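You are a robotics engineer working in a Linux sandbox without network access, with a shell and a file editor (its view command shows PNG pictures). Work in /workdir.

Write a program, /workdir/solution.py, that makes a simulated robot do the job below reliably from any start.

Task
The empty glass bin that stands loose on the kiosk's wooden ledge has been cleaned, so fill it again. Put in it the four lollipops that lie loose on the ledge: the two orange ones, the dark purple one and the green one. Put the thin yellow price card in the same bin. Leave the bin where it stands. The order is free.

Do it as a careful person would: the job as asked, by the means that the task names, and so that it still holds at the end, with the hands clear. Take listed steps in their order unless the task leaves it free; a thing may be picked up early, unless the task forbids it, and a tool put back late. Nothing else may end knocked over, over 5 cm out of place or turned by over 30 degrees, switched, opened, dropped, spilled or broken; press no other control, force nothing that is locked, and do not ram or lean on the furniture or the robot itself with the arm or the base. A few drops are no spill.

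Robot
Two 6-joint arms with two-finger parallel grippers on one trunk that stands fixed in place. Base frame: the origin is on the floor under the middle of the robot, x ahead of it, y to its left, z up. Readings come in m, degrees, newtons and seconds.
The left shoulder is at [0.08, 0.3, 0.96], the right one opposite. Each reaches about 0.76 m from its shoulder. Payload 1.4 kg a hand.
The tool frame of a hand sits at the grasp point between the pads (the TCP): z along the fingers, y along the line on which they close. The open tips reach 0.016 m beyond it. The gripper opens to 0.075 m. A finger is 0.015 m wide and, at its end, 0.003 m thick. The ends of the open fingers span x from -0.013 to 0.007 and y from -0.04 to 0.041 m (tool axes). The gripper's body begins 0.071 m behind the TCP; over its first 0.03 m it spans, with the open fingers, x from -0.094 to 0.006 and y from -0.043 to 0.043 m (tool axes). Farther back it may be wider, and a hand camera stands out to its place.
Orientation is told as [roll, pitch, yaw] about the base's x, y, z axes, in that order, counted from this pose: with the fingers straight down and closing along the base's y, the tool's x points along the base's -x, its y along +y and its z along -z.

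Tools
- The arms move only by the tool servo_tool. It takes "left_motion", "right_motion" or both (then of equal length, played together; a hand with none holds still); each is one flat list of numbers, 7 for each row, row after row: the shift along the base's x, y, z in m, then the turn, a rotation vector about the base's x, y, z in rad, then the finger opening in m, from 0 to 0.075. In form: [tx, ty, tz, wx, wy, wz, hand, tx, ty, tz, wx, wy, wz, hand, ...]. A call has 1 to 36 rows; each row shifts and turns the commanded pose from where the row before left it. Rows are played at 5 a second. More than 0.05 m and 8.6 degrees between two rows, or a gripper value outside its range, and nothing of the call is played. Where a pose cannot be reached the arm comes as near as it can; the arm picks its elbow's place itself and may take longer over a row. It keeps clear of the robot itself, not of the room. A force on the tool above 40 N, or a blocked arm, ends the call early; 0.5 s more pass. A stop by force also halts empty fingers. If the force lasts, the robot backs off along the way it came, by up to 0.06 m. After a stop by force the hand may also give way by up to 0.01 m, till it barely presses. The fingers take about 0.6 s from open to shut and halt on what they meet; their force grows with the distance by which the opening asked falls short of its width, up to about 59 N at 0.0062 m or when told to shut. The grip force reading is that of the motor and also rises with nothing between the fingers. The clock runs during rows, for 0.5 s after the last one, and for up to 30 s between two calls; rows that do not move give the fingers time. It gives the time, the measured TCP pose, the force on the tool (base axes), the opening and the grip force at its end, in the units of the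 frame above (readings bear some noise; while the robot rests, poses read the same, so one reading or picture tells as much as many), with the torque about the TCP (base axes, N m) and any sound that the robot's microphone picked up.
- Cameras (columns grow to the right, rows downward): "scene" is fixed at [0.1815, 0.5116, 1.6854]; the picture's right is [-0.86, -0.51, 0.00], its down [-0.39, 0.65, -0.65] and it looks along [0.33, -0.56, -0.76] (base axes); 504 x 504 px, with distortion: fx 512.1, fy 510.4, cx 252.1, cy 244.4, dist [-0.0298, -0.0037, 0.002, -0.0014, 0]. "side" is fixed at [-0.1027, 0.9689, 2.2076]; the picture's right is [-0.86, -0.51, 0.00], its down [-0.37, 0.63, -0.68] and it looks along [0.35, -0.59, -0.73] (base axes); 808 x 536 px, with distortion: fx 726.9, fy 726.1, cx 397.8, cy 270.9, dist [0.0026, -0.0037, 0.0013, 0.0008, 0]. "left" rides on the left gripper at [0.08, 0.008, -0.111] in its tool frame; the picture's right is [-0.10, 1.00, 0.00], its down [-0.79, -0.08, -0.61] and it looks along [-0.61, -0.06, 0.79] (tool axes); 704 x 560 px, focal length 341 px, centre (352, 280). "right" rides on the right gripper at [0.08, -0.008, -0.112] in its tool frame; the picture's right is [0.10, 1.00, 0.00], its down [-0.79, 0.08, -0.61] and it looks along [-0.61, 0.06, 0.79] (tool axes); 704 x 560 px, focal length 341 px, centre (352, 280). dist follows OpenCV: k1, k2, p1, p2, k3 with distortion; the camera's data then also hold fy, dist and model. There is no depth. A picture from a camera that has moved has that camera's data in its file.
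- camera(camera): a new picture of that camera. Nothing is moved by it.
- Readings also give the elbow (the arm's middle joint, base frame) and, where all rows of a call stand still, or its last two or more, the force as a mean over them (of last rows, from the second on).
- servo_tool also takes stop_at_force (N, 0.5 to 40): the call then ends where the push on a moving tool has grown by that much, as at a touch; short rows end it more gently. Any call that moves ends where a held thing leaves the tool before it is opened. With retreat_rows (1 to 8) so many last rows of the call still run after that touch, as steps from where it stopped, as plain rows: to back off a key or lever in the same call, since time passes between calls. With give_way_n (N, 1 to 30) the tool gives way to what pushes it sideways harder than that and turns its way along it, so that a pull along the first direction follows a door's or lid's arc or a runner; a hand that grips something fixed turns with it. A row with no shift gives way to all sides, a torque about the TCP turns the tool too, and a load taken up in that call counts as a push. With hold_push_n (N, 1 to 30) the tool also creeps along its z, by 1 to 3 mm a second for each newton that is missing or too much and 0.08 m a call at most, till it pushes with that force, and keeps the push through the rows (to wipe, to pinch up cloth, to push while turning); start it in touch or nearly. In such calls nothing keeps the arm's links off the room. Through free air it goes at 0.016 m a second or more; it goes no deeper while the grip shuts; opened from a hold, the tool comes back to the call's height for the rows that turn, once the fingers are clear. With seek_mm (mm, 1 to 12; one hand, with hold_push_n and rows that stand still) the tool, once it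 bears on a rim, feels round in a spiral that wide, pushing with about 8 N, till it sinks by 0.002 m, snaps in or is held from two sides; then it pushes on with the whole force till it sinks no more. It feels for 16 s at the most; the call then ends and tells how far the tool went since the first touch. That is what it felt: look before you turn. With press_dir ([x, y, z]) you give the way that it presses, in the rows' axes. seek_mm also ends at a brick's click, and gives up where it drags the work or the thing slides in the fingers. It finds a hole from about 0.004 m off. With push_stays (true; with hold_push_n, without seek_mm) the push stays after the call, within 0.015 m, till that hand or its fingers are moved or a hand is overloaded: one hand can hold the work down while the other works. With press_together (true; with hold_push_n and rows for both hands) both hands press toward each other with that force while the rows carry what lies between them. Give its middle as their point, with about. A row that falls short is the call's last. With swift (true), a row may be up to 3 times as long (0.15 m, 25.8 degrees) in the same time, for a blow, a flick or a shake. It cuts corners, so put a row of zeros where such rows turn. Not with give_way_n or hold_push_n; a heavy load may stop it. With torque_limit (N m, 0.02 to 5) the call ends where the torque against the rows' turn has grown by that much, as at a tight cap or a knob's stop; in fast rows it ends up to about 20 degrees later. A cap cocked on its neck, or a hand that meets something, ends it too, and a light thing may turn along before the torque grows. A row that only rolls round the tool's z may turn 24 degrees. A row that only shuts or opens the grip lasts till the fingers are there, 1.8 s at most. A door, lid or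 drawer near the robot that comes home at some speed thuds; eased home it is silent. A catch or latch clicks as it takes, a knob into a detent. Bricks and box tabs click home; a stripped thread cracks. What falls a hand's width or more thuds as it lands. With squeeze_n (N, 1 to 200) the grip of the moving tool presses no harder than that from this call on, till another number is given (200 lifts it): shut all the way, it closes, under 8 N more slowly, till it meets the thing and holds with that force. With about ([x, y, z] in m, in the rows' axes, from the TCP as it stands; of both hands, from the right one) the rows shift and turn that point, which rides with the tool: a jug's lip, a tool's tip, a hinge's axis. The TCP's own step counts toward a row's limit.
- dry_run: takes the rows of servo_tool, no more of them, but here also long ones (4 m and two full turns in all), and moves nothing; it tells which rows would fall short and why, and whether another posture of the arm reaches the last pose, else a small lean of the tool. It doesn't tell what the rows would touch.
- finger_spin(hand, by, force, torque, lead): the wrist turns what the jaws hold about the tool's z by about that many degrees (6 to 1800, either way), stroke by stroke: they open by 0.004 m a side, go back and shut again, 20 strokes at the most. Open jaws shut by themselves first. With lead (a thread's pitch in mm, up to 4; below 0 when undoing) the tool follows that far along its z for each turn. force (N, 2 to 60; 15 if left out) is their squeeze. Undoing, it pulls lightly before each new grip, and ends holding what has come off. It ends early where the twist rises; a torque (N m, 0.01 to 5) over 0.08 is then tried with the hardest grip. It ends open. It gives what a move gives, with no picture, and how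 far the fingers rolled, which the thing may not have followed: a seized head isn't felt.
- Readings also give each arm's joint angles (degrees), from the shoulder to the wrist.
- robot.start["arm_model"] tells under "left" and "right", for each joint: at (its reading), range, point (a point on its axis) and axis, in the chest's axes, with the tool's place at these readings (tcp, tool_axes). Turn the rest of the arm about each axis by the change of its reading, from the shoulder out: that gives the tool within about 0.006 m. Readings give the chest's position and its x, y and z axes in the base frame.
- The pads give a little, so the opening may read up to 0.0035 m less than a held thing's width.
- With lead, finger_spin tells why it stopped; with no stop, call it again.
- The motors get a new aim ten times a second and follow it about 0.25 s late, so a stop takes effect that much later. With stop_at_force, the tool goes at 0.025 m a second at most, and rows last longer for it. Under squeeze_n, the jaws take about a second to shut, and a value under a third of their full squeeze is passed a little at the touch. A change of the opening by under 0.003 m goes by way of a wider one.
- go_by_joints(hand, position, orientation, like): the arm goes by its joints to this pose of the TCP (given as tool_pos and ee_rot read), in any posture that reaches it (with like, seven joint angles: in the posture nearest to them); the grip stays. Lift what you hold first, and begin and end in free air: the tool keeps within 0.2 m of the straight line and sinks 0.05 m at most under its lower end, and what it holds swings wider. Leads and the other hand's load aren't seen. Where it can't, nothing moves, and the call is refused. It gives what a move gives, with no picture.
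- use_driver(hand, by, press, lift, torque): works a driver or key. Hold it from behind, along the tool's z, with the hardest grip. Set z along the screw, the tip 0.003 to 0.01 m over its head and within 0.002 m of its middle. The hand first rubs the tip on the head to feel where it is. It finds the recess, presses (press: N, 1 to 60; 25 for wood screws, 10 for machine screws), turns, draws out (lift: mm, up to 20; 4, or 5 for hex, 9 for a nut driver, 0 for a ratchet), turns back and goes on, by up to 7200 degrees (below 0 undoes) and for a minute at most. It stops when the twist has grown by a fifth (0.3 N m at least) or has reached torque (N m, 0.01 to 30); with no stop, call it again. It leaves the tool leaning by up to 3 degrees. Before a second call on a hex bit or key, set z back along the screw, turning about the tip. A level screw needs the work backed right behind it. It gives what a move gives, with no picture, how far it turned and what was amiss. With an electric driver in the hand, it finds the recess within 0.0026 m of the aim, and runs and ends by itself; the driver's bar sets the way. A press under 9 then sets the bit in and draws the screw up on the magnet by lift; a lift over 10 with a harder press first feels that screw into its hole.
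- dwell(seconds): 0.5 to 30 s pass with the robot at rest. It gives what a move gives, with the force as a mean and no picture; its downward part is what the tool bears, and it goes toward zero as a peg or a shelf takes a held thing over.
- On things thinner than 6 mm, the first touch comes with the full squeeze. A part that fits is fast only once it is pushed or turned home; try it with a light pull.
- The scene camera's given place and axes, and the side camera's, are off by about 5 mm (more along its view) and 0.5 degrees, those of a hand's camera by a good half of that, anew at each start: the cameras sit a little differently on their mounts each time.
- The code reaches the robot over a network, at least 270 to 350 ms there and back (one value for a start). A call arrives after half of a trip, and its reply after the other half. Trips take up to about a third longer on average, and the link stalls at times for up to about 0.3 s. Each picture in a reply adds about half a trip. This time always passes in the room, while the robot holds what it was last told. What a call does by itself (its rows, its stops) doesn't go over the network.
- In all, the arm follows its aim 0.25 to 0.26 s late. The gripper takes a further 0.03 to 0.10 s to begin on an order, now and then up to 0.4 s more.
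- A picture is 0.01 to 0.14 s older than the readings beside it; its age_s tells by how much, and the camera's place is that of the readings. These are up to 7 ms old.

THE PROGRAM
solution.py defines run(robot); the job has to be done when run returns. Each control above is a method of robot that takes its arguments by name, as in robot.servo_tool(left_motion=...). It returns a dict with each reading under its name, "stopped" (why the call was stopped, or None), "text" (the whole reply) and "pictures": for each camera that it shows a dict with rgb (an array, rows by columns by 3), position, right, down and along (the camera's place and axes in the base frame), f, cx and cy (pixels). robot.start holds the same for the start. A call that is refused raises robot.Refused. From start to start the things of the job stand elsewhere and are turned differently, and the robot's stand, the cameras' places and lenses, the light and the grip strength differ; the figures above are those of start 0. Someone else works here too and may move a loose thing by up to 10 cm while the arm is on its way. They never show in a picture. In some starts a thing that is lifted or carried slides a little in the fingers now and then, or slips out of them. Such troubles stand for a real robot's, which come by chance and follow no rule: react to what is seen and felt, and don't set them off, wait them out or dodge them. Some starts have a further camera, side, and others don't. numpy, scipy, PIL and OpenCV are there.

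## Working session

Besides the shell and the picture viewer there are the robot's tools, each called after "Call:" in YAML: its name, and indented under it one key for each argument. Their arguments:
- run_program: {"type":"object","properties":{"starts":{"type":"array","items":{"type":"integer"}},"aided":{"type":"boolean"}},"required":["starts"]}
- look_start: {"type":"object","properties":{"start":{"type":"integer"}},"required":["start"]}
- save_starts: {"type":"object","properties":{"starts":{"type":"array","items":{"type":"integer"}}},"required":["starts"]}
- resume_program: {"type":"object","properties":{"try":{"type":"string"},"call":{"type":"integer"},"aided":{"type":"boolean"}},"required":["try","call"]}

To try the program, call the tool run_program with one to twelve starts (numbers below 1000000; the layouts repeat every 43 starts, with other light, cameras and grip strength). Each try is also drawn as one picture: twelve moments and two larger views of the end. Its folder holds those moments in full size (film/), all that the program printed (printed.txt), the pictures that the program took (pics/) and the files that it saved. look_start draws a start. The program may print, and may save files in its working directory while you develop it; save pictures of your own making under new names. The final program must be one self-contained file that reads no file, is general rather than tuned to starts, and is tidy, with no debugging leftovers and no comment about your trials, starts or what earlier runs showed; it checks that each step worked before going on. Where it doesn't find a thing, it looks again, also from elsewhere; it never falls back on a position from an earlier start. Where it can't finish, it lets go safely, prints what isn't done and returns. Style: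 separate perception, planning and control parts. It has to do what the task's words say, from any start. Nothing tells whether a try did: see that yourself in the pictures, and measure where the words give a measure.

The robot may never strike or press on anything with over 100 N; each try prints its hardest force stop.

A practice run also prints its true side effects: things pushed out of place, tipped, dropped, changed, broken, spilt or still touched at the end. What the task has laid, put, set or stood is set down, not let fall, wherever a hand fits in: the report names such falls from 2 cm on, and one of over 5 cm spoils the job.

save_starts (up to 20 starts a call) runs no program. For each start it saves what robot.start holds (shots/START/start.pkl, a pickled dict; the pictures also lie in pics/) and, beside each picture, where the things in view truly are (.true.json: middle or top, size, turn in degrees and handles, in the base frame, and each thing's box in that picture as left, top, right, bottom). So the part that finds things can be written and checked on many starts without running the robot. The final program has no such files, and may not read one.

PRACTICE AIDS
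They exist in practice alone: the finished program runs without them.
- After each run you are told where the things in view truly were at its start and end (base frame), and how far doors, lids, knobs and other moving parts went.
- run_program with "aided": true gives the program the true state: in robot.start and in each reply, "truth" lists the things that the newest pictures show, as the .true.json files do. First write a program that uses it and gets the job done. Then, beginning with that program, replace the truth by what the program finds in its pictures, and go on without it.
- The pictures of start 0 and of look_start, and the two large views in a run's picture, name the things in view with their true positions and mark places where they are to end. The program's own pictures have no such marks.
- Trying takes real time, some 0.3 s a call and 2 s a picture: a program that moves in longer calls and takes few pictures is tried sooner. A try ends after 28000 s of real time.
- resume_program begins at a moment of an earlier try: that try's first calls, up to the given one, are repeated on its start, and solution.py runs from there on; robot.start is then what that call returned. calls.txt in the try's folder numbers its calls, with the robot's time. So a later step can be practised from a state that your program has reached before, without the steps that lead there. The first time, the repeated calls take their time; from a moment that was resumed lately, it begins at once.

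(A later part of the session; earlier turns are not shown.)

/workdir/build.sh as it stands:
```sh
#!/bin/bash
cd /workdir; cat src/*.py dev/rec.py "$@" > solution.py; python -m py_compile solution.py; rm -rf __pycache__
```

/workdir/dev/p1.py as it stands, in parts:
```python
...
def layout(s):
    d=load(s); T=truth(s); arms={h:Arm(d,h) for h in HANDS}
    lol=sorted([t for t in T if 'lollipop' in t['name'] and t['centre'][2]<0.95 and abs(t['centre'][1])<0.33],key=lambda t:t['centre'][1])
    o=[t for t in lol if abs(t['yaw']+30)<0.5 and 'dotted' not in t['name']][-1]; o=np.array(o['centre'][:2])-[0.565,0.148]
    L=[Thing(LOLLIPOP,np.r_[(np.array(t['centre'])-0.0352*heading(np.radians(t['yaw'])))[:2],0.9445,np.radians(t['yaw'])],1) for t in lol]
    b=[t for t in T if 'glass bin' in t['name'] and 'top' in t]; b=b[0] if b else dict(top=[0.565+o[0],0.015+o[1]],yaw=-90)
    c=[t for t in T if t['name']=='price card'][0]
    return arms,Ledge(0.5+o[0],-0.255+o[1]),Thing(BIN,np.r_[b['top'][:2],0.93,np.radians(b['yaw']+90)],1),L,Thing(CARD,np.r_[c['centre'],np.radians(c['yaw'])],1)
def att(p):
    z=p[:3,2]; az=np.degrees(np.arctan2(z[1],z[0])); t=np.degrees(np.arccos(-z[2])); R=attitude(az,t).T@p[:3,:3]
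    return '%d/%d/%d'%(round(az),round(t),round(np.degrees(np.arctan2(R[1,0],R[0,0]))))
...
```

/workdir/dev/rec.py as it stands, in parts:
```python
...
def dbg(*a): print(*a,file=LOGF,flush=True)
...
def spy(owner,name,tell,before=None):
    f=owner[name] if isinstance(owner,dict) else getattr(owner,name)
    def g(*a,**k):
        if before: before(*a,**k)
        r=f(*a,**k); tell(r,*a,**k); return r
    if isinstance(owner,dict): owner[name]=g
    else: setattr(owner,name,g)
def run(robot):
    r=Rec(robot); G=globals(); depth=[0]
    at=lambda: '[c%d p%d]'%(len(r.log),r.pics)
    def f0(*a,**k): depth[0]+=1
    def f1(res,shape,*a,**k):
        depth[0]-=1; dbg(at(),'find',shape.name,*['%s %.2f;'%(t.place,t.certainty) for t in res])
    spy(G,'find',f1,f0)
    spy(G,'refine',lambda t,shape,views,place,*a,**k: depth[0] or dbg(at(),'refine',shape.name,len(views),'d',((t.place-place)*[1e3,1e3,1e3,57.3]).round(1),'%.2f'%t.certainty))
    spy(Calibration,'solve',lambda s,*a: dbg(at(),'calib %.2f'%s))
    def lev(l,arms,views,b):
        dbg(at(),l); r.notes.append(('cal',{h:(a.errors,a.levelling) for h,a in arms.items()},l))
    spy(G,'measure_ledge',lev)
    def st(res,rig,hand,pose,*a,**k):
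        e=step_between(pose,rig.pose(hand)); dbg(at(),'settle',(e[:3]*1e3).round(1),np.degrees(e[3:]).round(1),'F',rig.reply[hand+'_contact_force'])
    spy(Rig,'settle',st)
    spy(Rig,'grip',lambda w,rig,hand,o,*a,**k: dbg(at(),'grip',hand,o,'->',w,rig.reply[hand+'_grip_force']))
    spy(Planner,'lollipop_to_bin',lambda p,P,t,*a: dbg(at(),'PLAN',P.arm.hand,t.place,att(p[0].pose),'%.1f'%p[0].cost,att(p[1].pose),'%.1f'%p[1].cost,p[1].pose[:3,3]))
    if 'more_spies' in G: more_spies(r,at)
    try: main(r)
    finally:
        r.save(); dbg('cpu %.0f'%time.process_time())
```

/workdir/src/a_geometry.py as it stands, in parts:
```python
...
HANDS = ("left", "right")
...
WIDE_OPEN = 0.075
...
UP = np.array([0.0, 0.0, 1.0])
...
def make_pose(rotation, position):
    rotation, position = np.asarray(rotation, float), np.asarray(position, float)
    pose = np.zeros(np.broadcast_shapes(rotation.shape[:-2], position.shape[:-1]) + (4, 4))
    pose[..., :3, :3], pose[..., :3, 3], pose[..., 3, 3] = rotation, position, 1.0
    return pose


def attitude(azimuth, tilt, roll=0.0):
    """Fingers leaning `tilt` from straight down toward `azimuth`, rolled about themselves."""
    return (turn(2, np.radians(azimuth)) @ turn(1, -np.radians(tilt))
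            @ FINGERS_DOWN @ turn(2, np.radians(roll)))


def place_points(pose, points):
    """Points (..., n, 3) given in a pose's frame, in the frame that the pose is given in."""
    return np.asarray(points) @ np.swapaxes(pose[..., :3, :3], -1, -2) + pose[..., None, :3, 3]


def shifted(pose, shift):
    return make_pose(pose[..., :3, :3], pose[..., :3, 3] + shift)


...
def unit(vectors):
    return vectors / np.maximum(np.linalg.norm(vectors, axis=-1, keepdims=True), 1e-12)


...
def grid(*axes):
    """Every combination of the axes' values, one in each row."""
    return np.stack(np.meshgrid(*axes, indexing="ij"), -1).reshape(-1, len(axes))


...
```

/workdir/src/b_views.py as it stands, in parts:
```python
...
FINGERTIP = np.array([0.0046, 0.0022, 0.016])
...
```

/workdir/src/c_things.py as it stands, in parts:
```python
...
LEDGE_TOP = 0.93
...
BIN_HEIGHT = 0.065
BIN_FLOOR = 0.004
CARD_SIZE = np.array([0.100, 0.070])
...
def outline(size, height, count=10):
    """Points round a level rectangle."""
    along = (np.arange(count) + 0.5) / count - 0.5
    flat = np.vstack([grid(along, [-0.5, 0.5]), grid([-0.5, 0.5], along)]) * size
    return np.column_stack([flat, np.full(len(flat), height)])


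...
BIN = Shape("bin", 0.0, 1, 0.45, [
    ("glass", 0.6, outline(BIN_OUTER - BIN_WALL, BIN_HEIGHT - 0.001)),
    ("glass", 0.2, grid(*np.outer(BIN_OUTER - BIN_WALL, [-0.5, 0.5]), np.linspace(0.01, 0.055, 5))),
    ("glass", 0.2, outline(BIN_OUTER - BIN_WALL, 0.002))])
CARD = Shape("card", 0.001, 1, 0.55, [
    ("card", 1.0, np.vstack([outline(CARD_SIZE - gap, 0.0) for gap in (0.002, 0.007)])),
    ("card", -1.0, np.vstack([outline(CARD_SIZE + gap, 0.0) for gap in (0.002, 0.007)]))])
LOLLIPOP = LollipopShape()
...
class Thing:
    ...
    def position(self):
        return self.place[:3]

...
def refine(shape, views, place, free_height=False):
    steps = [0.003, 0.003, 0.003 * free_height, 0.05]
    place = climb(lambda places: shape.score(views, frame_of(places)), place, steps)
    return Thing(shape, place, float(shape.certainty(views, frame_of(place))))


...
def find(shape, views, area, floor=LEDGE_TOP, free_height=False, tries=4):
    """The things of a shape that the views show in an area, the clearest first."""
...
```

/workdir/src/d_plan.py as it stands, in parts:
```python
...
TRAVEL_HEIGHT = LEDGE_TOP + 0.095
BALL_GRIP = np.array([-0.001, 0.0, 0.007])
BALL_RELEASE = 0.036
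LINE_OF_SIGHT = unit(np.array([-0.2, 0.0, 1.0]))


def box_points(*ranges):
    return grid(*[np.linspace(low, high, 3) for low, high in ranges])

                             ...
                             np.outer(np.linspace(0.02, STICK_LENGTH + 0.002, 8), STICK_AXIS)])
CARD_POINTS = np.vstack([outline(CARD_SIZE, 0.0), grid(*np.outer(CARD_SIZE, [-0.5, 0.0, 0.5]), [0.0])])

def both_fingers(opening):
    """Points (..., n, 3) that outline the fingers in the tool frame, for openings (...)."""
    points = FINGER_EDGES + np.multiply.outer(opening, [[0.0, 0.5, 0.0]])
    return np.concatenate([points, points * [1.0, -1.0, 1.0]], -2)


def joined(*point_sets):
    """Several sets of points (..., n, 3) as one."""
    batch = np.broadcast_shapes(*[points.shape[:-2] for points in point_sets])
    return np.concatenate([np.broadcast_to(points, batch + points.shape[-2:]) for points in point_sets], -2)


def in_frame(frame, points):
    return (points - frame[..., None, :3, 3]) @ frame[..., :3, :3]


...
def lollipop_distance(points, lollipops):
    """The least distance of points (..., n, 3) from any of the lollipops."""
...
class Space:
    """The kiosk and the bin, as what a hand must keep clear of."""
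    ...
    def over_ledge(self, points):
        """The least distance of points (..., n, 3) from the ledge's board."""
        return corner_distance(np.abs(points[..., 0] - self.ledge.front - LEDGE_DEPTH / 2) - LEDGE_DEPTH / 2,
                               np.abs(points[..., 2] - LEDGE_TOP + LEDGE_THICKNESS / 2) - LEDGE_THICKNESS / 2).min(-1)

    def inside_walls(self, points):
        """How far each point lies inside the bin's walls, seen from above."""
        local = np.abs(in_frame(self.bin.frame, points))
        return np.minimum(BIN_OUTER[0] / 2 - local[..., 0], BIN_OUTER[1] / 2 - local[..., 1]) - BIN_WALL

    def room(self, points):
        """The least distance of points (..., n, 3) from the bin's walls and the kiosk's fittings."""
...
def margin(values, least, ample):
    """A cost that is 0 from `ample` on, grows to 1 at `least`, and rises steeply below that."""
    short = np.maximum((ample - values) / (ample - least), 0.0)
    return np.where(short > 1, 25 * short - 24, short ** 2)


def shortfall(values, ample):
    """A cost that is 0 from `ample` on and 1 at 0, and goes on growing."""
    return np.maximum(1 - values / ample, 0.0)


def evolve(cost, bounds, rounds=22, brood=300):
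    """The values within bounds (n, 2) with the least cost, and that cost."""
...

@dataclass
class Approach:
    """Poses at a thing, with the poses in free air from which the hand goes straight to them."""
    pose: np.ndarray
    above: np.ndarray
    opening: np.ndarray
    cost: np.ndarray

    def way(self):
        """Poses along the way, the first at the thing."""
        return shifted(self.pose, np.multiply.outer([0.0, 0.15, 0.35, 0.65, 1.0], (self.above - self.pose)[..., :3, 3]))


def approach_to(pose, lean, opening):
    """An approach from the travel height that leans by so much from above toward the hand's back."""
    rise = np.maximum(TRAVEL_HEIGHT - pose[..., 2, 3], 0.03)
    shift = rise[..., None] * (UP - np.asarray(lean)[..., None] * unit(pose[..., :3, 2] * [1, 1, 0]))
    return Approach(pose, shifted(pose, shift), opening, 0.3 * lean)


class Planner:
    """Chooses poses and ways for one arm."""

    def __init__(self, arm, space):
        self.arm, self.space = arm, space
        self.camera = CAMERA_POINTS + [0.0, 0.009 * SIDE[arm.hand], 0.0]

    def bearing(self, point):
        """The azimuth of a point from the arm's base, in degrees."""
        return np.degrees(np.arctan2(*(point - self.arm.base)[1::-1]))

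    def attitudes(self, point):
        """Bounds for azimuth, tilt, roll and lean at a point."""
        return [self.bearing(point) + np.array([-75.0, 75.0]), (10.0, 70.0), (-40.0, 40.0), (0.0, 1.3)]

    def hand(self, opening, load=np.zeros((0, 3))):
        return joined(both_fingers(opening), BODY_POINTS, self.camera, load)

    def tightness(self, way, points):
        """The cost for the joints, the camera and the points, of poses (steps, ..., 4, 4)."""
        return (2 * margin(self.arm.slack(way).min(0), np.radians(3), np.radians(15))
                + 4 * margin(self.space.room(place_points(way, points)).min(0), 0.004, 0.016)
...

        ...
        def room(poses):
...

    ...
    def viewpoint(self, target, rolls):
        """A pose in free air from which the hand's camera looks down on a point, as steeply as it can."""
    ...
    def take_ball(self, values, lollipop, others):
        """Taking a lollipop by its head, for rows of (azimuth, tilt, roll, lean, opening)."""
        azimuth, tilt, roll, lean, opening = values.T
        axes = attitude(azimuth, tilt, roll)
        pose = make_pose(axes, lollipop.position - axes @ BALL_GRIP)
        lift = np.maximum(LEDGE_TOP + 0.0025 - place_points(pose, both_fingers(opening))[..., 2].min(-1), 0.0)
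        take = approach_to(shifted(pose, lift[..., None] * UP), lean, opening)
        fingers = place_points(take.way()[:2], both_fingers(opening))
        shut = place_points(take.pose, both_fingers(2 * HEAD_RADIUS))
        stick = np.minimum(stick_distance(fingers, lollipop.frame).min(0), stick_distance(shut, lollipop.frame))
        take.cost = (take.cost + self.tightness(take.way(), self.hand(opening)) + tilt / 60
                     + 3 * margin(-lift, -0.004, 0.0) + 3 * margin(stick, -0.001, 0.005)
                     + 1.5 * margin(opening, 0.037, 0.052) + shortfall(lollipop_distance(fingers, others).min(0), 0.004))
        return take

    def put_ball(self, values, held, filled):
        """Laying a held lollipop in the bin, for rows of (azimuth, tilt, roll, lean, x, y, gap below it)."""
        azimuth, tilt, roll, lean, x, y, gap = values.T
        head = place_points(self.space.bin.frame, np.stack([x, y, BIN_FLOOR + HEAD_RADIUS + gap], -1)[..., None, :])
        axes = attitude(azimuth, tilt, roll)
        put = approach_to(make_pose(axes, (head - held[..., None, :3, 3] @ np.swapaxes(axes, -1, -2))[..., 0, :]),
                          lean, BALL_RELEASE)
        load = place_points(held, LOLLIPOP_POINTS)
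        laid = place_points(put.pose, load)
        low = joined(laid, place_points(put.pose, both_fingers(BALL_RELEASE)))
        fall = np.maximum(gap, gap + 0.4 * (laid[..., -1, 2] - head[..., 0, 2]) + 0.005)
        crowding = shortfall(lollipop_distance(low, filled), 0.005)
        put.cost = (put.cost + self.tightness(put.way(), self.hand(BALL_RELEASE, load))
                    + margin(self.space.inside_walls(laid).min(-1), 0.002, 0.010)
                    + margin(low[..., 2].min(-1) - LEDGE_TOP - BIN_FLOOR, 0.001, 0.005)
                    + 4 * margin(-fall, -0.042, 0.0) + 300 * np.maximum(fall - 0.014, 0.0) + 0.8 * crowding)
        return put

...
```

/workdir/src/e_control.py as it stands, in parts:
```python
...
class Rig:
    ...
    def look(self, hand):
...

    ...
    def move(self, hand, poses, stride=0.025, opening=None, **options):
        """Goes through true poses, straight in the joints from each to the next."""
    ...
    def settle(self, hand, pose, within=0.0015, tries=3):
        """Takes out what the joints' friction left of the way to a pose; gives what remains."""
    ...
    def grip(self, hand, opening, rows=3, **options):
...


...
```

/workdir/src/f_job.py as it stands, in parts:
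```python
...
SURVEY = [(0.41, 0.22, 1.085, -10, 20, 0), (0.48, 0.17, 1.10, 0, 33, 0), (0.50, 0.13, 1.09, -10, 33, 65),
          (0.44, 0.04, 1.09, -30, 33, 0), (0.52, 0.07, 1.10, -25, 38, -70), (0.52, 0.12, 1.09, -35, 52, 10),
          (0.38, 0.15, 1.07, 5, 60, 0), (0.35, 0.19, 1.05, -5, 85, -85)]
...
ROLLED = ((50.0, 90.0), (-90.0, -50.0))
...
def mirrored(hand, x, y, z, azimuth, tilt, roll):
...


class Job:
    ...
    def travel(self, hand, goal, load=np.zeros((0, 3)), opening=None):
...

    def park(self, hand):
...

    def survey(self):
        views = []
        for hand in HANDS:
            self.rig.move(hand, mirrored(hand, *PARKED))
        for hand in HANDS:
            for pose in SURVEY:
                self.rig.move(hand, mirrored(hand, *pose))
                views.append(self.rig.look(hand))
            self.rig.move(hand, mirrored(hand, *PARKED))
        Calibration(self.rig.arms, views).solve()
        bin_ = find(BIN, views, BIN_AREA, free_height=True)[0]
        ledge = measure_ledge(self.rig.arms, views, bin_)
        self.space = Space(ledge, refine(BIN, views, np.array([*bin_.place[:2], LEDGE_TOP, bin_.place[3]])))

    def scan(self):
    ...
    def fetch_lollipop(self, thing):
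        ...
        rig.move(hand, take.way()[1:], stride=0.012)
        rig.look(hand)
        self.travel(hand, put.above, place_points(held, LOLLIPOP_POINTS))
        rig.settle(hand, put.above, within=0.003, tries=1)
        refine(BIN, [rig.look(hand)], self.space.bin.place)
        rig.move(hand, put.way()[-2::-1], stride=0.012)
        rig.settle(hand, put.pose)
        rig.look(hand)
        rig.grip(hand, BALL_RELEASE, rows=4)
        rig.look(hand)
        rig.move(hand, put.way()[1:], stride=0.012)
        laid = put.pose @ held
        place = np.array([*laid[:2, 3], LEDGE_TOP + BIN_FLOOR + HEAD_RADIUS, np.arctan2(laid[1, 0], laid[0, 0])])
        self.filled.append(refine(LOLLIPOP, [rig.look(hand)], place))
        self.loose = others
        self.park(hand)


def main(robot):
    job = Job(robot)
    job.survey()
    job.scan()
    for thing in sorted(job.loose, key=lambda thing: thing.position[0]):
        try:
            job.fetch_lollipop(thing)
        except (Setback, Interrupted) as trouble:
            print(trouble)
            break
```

View /workdir/v/m.png

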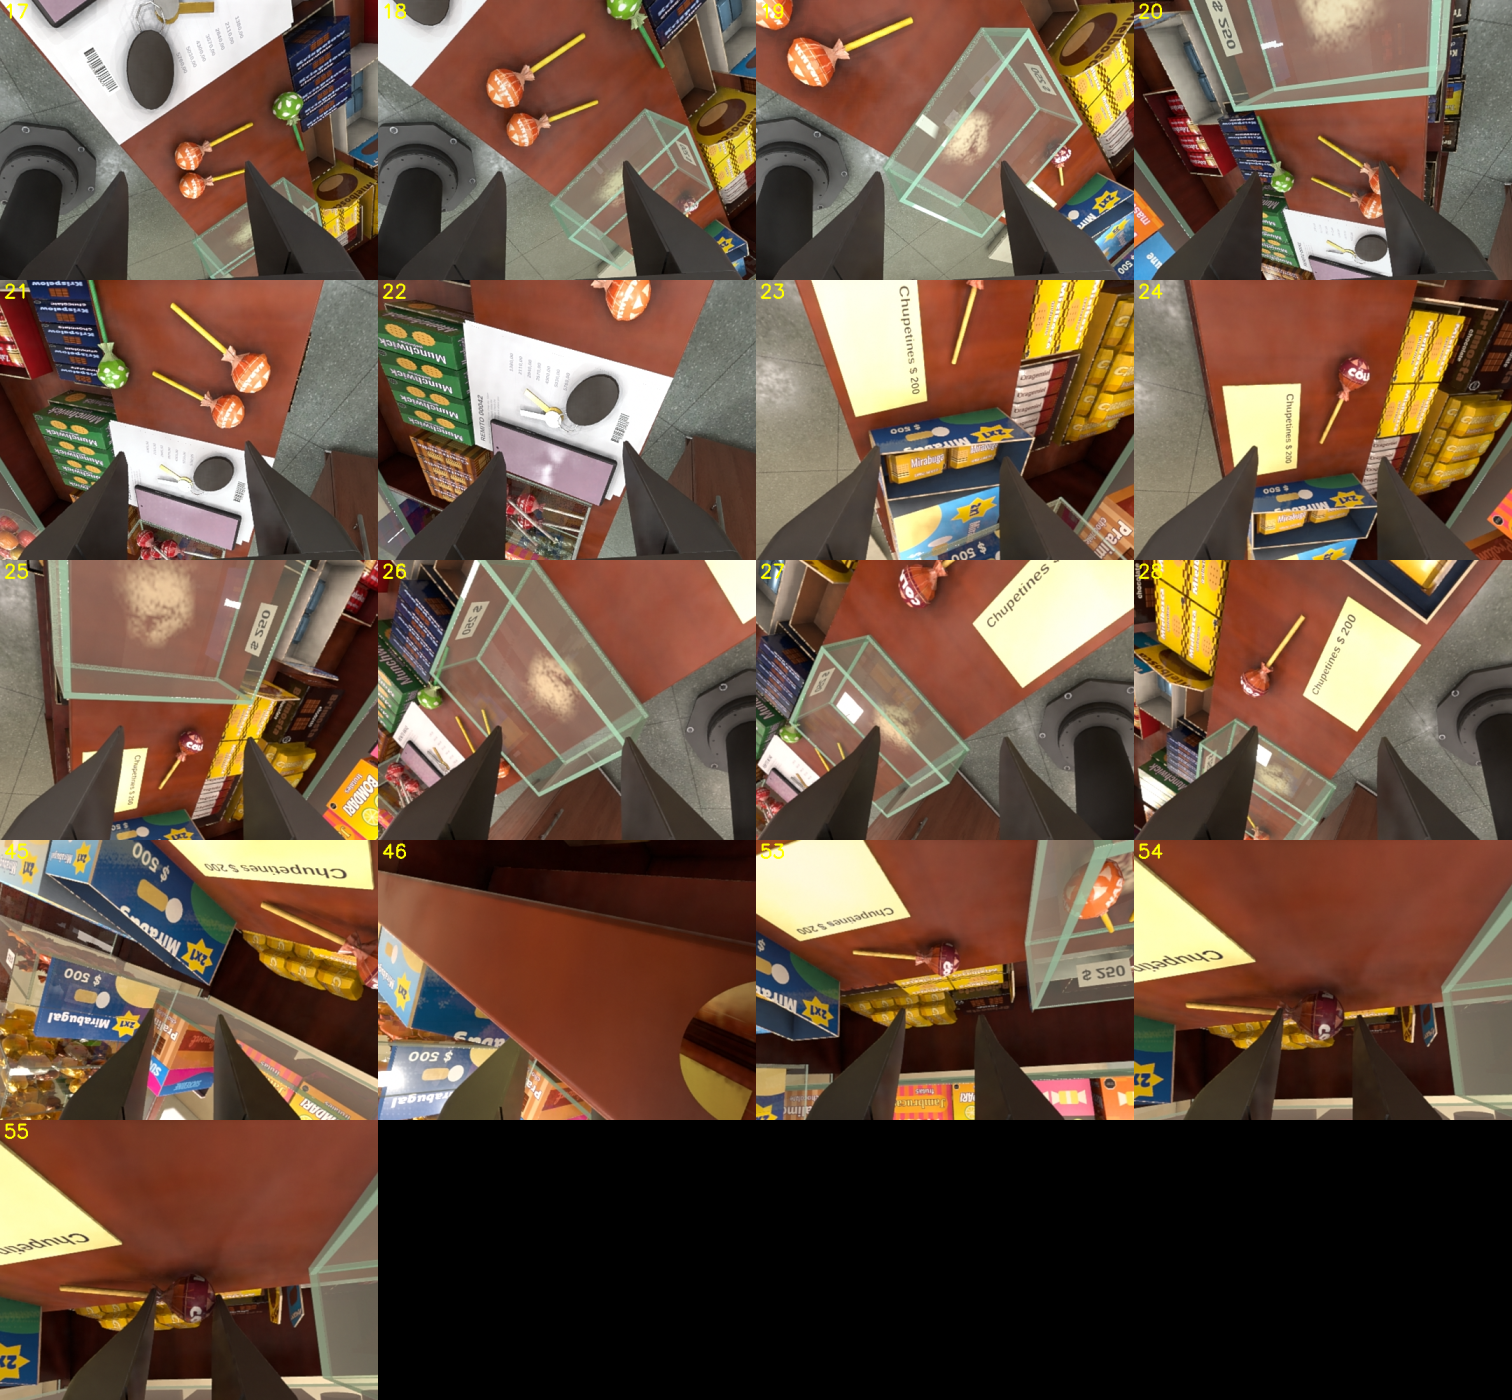

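```bash
cd /workdir; python - <<'E'
p='src/d_plan.py'; s=open(p).read()
a=s.index('@dataclass\nclass Approach'); b=s.index('class Planner')
s=s[:a]+'''@dataclass
class Approach:
    """A way (steps, ..., 4, 4) between a pose at a thing, which comes first, and one in free air."""
    way: np.ndarray
    opening: np.ndarray
    cost: np.ndarray = 0.0

    @property
    def pose(self):
        return self.way[0]

    @property
    def clear(self):
        return self.way[-1]


def leaning_up(pose, lean, rise):
    """Shifts (steps, ..., 3) up from a pose, that lean by so much toward the hand's back."""
    back = -unit(pose[..., :3, 2] * [1.0, 1.0, 0.0])
    return np.multiply.outer(STAGES, np.asarray(rise)[..., None] * (UP + np.asarray(lean)[..., None] * back))


def approach_from_above(pose, lean, opening):
    return Approach(shifted(pose, leaning_up(pose, lean, TRAVEL_HEIGHT - pose[..., 2, 3])), opening, 0.3 * lean)


def lowest(pose, points):
    return place_points(pose, points)[..., 2].min(-1)


'''+s[b:]
s=s.replace('approach_to(','approach_from_above(').replace('.way()','.way')
s=s.replace('BALL_RELEASE = 0.036\n','''BALL_RELEASE = 0.036
CARD_RELEASE = 0.022
CARD_PINCH_OPENING = 0.03
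CARD_BALANCE = 0.015
STAGES = np.array([0.0, 0.15, 0.35, 0.65, 1.0])
''')
s=s.replace("place_points(pose, both_fingers(opening))[..., 2].min(-1)","lowest(pose, both_fingers(opening))")
s=s.replace("CARD_POINTS = np.vstack([outline(CARD_SIZE, 0.0), grid(*np.outer(CARD_SIZE, [-0.5, 0.0, 0.5]), [0.0])])",
"CARD_POINTS = grid(*np.outer(CARD_SIZE, np.linspace(-0.5, 0.5, 9)), [0.0])")
s=s.replace("3 * margin(stick, -0.001, 0.005)","3 * margin(stick, 0.002, 0.008)")
s=s.replace("4 * margin(-fall, -0.042, 0.0) + 300 * np.maximum(fall - 0.014, 0.0) + 0.8 * crowding","4 * margin(-fall, -0.042, 0.0) + 250 * fall + 2 * crowding")
s+='''
    def press_on_card(self, values, card):
        """Sliding the card to the ledge's edge, for rows of (azimuth, tilt, roll, y at the edge)."""
        azimuth, tilt, roll, y = values.T
        axes, tips = attitude(azimuth, tilt, roll), both_fingers(0.0)
        pose = make_pose(axes, card.position + [0.006, 0.0, 0.0] - axes @ [0.002, 0.0, FINGERTIP[2]])
        pose = shifted(pose, (card.position[2] - lowest(pose, tips))[..., None] * UP)
        goal = np.stack(np.broadcast_arrays(self.space.ledge.front + CARD_BALANCE, y, card.position[2]), -1)
        slide = np.multiply.outer(STAGES, goal - card.position)
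        down, up = (approach_from_above(at, np.zeros_like(y), 0.0) for at in (pose, shifted(pose, slide[-1])))
        swept = place_points(shifted(card.frame, slide[1:]), CARD_POINTS)
        down.cost = (self.tightness(np.concatenate([down.way, shifted(pose, slide), up.way]), self.hand(0.0))
                     + 3 * margin(self.space.room(swept).min(0), -0.002, 0.025) + tilt / 60 + np.abs(roll) / 60
                     + 15 * np.abs(y - card.position[1]))
        return down, up

    def card_to_edge(self, card):
        """The best approaches for the start and the end of the card's slide."""
        bounds = self.attitudes(card.position)[:3] + [card.position[1] + np.array([-0.12, 0.12])]
        return self.press_on_card(evolve(lambda values: self.press_on_card(values, card)[0].cost, bounds, 12, 150)[0], card)

    def take_card(self, values, card, roll):
        """Pinching the card where it juts out, for rows of (azimuth, x and y of the fingertips)."""
        azimuth, x, y = values.T
        axes = attitude(azimuth, 90.0, roll)
        tips = np.stack([x, y, np.full_like(x, card.position[2] + 0.002)], -1)
        pose = make_pose(axes, tips - FINGERTIP[2] * axes[..., 2])
        take = Approach(shifted(pose, np.multiply.outer(STAGES, -0.055 * axes[..., 2])), CARD_PINCH_OPENING)
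        pad = np.abs(in_frame(card.frame, place_points(pose, grid([-0.005, 0.006], [0.0], [0.014, 0.004]))))
        inset = (CARD_SIZE / 2 - pad[..., :2]).min(-1).mean(-1)
        raised = shifted(take.way[::4], (TRAVEL_HEIGHT - LEDGE_TOP) * UP)
        take.cost = (self.tightness(np.concatenate([take.way[::2], raised]), self.hand(take.opening))
                     + 3 * margin(self.space.over_ledge(place_points(pose, self.hand(take.opening))), 0.002, 0.006)
                     + 6 * margin(inset, 0.002, 0.016))
        return take

    def put_card(self, values, held, filled, roll):
        """Laying the held card in the bin, for rows of (azimuth, tilt, lean, x, y, z, extra roll, tilt above)."""
        azimuth, tilt, lean, x, y, z, extra_roll, extra_tilt = values.T
        middle = place_points(self.space.bin.frame, np.stack([x, y, z], -1)[..., None, :])
        axes = attitude(azimuth, tilt + np.multiply.outer(STAGES, extra_tilt), roll + extra_roll)
        poses = make_pose(axes, (middle - held[..., None, :3, 3] @ np.swapaxes(axes[0], -1, -2))[..., 0, :])
        load = place_points(held, CARD_POINTS)
        rise = LEDGE_TOP + BIN_HEIGHT + 0.015 - lowest(poses[-1], self.hand(0.0, load))
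        put = Approach(shifted(poses, leaning_up(poses[0], lean, rise)), CARD_RELEASE)
        laid = place_points(put.pose, load)
        low = joined(laid, place_points(put.pose, both_fingers(CARD_RELEASE)))
        put.cost = (self.tightness(put.way, self.hand(CARD_RELEASE, load)) + 0.3 * lean
                    + 3 * margin(self.space.inside_walls(laid).min(-1), 0.002, 0.018)
                    + margin(laid[..., 2].min(-1) - LEDGE_TOP - BIN_FLOOR, 0.0, 0.004)
                    + shortfall(lollipop_distance(low, filled), 0.003) + 6 * margin(-z, -0.062, -0.025))
        return put

    def card_put_bounds(self):
        return [self.attitudes(self.space.bin.position)[0], (20.0, 80.0), (0.0, 1.3),
                (-0.04, 0.04), (-0.03, 0.03), (0.02, 0.065), (-30.0, 30.0), (0.0, 40.0)]

    def card_to_bin(self, card, filled):
        """The best approaches for pinching the card and for laying it in the bin."""
        def both(values, roll):
            take = self.take_card(values[..., :3], card, roll)
            return take, self.put_card(values[..., 3:], np.linalg.inv(take.pose) @ card.frame, filled, roll)

        bounds = [(-50.0, 50.0), self.space.ledge.front + np.array([-0.02, 0.0]),
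                  card.position[1] + np.array([-0.05, 0.05])] + self.card_put_bounds()
        plans = [both(evolve(lambda values: sum(step.cost for step in both(values, roll)), bounds)[0], roll)
                 for roll in (-90.0, 90.0)]
        return min(plans, key=lambda plan: sum(step.cost for step in plan))
'''
open(p,'w').write(s)
E
cat > dev/p3.py <<'E'
exec(open('p1.py').read().split("if __name__")[0])
for s in map(int,sys.argv[1:]):
    arms,ledge,b,L,card=layout(s); sp=Space(ledge,b); t0=time.time(); P=Planner(arms['right'],sp)
    filled=[Thing(LOLLIPOP,np.r_[b.position[:2]+d,0.9485,0.2],1) for d in ([-0.02,-0.02],[-0.02,0.02],[-0.045,0],[0,0])]
    d,u=P.card_to_edge(card); c2=Thing(CARD,card.place+np.r_[(u.pose-d.pose)[:3,3],0],1)
    t,p=P.card_to_bin(c2,filled); held=np.linalg.inv(t.pose)@c2.frame; laid=place_points(p.pose@held,CARD_POINTS)
    print(s,'drag',att(d.pose),(u.pose-d.pose)[:2,3],'%.1f'%d.cost,'| take',att(t.pose),'%.1f'%t.cost,held[:3,3],'| put',att(p.pose),att(p.clear),'%.1f'%p.cost,'z %.0f in %.0f'%((laid[:,2].mean()-0.93)*1e3,sp.inside_walls(laid).min()*1e3),
      'room %.0f'%(1e3*sp.room(place_points(p.way,P.hand(CARD_RELEASE,place_points(held,CARD_POINTS)))).min()),'%.0fs'%(time.time()-t0),flush=True)
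E
cd dev; export OMP_NUM_THREADS=1; (python p3.py 0 2 3 6 8 12 22 > /tmp/a.txt &  python p3.py 25 26 28 34 5 4 37 > /tmp/b.txt; wait); cat /tmp/a.txt /tmp/b.txt
```

```text
0 drag -3/27/0 [-0.03   0.001] 0.8 | take -30/90/-90 4.6 [0.016 0.002 0.05 ] | put 62/50/-79 62/68/-79 3.1 z 49 in 15 room 14 12s
2 drag 1/22/0 [-0.017  0.   ] 0.7 | take -32/90/-90 3.8 [-0.027  0.002  0.025] | put 24/34/-116 24/34/-116 3.3 z 47 in 12 room 12 12s
3 drag -16/38/0 [-0.068  0.001] 1.0 | take -30/90/-90 0.8 [-0.008  0.002  0.044] | put 21/40/-120 21/44/-120 5.4 z 52 in 10 room 13 13s
6 drag -3/29/0 [-0.03   0.001] 0.8 | take -26/90/-90 3.3 [0.018 0.002 0.049] | put 64/49/-80 64/71/-80 3.0 z 48 in 14 room 13 12s
8 drag 11/38/0 [-0.027 -0.   ] 0.6 | take -26/90/-90 3.2 [-0.007  0.002  0.037] | put 37/40/-99 37/68/-99 2.9 z 49 in 17 room 14 12s
12 drag -11/46/0 [-0.047  0.016] 1.5 | take -33/90/90 0.6 [ 0.012 -0.002  0.041] | put 33/53/63 33/63/63 4.0 z 54 in 14 room 14 12s
22 drag -4/47/0 [-0.059 -0.   ] 0.8 | take -25/90/-90 0.1 [0.002 0.002 0.045] | put 59/52/-64 59/90/-64 2.9 z 48 in 15 room 14 12s
25 drag -7/36/0 [-0.03  0.  ] 0.9 | take -42/90/90 4.2 [-0.004 -0.002  0.051] | put 44/48/64 44/54/64 1.7 z 43 in 15 room 15 12s
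26 drag 6/40/0 [-0.025  0.   ] 0.7 | take -34/90/90 3.3 [ 0.02  -0.002  0.03 ] | put 26/52/60 26/58/60 4.2 z 54 in 13 room 13 12s
28 drag 13/35/0 [-0.021  0.   ] 0.6 | take 39/90/90 2.8 [ 0.005 -0.002  0.05 ] | put 38/51/63 38/91/63 3.4 z 49 in 13 room 13 13s
34 drag -3/36/0 [-0.03   0.001] 0.9 | take -34/90/-90 3.2 [0.014 0.002 0.052] | put 53/49/-82 53/74/-82 2.9 z 49 in 15 room 15 12s
5 drag -2/29/0 [-0.03   0.001] 0.8 | take -28/90/-90 3.4 [0.009 0.002 0.045] | put 45/46/-67 45/72/-67 3.8 z 52 in 15 room 15 12s
4 drag -3/22/0 [-0.03   0.001] 0.7 | take -33/90/-90 5.1 [0.013 0.002 0.051] | put -7/55/-60 -7/67/-60 2.8 z 49 in 15 room 14 12s
37 drag -3/21/0 [-0.03   0.001] 0.7 | take -33/90/-90 5.0 [0.014 0.002 0.052] | put 49/51/-66 49/55/-66 3.3 z 51 in 16 room 15 12s
```

```bash
cd /workdir; python - <<'E'
p='src/f_job.py'; s=open(p).read()
s=s.replace('.way()','.way').replace('.above','.clear')
a=s.index("        laid = put.pose @ held"); 
s=s[:a]+'''        self.loose = others
        self.look_in_bin(hand)
        self.park(hand)

    def look_in_bin(self, hand):
        bin_, views = self.space.bin, []
        for rolls in ROLLED:
            self.travel(hand, self.planner(hand).viewpoint(bin_.position, rolls), opening=WIDE_OPEN)
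            views.append(self.rig.look(hand))
        self.space.bin = refine(BIN, views, bin_.place)
        found = find(LOLLIPOP, views, bin_.position[:2] + [[-0.08], [0.08]], LEDGE_TOP + BIN_FLOOR, tries=10)
        self.filled = [thing for thing in found if self.space.inside_walls(thing.position[None])[0] > 0]
        return views

    def look_at_card(self, hand, place):
        self.travel(hand, self.planner(hand).viewpoint(place[:3], ROLLED[1]), opening=WIDE_OPEN)
        self.card = refine(CARD, [self.rig.look(hand)], place)

    def fetch_card(self):
        rig, hand = self.rig, "right"
        planner = self.planner(hand)
        self.look_at_card(hand, self.card.place)
        down, up = planner.card_to_edge(self.card)
        self.travel(hand, down.clear, opening=0.0)
        rig.look(hand)
        rig.move(hand, down.way[-2:0:-1], stride=0.012)
        rig.settle(hand, down.way[1], within=0.002)
        rig.move(hand, shifted(down.pose, -0.014 * UP), stride=0.006)
        rig.look(hand)
        slide = (up.pose - down.pose)[:3, 3]
        rig.move(hand, shifted(rig.pose(hand), slide), stride=0.006)
        rig.look(hand)
        rig.move(hand, shifted(rig.pose(hand), 0.035 * UP), stride=0.006)
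        rig.move(hand, up.clear)
        self.look_at_card(hand, self.card.place + [*slide, 0])
        take, put = planner.card_to_bin(self.card, self.filled)
        self.travel(hand, shifted(take.clear, (TRAVEL_HEIGHT - LEDGE_TOP) * UP), opening=take.opening)
        rig.move(hand, take.clear)
        rig.settle(hand, take.clear, within=0.003)
        rig.look(hand)
        rig.move(hand, take.way[-2::-1], stride=0.008)
        rig.settle(hand, take.pose)
        rig.look(hand)
        rig.grip(hand, 0.0, rows=6, squeeze_n=200)
        held = np.linalg.inv(take.pose) @ self.card.frame
        rig.look(hand)
        rig.move(hand, [shifted(take.pose, shift) for shift in ([0, 0, 0.02], [0.03, 0, 0.06], [0.05, 0, 0.11])], stride=0.012)
        rig.look(hand)
        rig.robot.camera(camera="scene")
        self.travel("left", mirrored("left", *SURVEY[2]))
        rig.look("left")
        self.park("left")
        self.travel(hand, put.clear, place_points(held, CARD_POINTS))
        rig.settle(hand, put.clear, within=0.003, tries=1)
        rig.look(hand)
        rig.move(hand, put.way[-2::-1], stride=0.012)
        rig.settle(hand, put.pose)
        rig.look(hand)
        rig.robot.camera(camera="scene")
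        rig.grip(hand, CARD_RELEASE, rows=4)
        rig.look(hand)
        rig.move(hand, put.way[1:], stride=0.012)
        rig.look(hand)
        self.look_in_bin(hand)
        self.park(hand)


def main(robot):
    job = Job(robot)
    job.survey()
    job.scan()
    try:
        for thing in sorted(job.loose, key=lambda thing: thing.position[0]):
            if thing.certainty > 0.5:
                try:
                    job.fetch_lollipop(thing)
                except (Setback, Interrupted) as trouble:
                    print(trouble)
                    for hand in HANDS:
                        job.rig.move(hand, shifted(job.rig.pose(hand), [-0.02, 0, 0.03]))
                        job.park(hand)
        job.fetch_card()
    except (Setback, Interrupted) as trouble:
        print(trouble)
'''
s=s.replace("        rig.look(hand)\n        rig.move(hand, take.way[1:], stride=0.012)\n        rig.look(hand)\n","        rig.move(hand, take.way[1:], stride=0.012)\n")
s=s.replace("        rig.look(hand)\n        rig.grip(hand, BALL_RELEASE, rows=4)\n        rig.look(hand)\n","        rig.grip(hand, BALL_RELEASE, rows=4)\n")
open(p,'w').write(s)
p='dev/rec.py'; s=open(p).read()
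s=s.replace("r.notes.append(('cal',{h:(a.errors,a.levelling) for h,a in arms.items()},l))","r.notes.append(('cal',{h:(a.errors,a.levelling) for h,a in arms.items()},(l.front,l.right_end),[v.wobble for v in views]))")
s=s.replace("    if 'more_spies'","""    spy(Planner,'card_to_edge',lambda p,P,t,*a: dbg(at(),'DRAG',P.arm.hand,t.place,att(p[0].pose),'%.1f'%p[0].cost,(p[1].pose-p[0].pose)[:3,3]))
    spy(Planner,'card_to_bin',lambda p,P,t,*a: dbg(at(),'CARD',P.arm.hand,t.place,att(p[0].pose),'%.1f'%p[0].cost,att(p[1].pose),'%.1f'%p[1].cost,p[1].pose[:3,3]))
    spy(Rig,'move',lambda res,rig,hand,poses,*a,**k: r.notes.append(('move',len(r.log),hand,np.reshape(poses,(-1,4,4))[-1],rig.pose(hand))))
    if 'more_spies'""")
open(p,'w').write(s)
E
./build.sh
```

```text
(no output)
```

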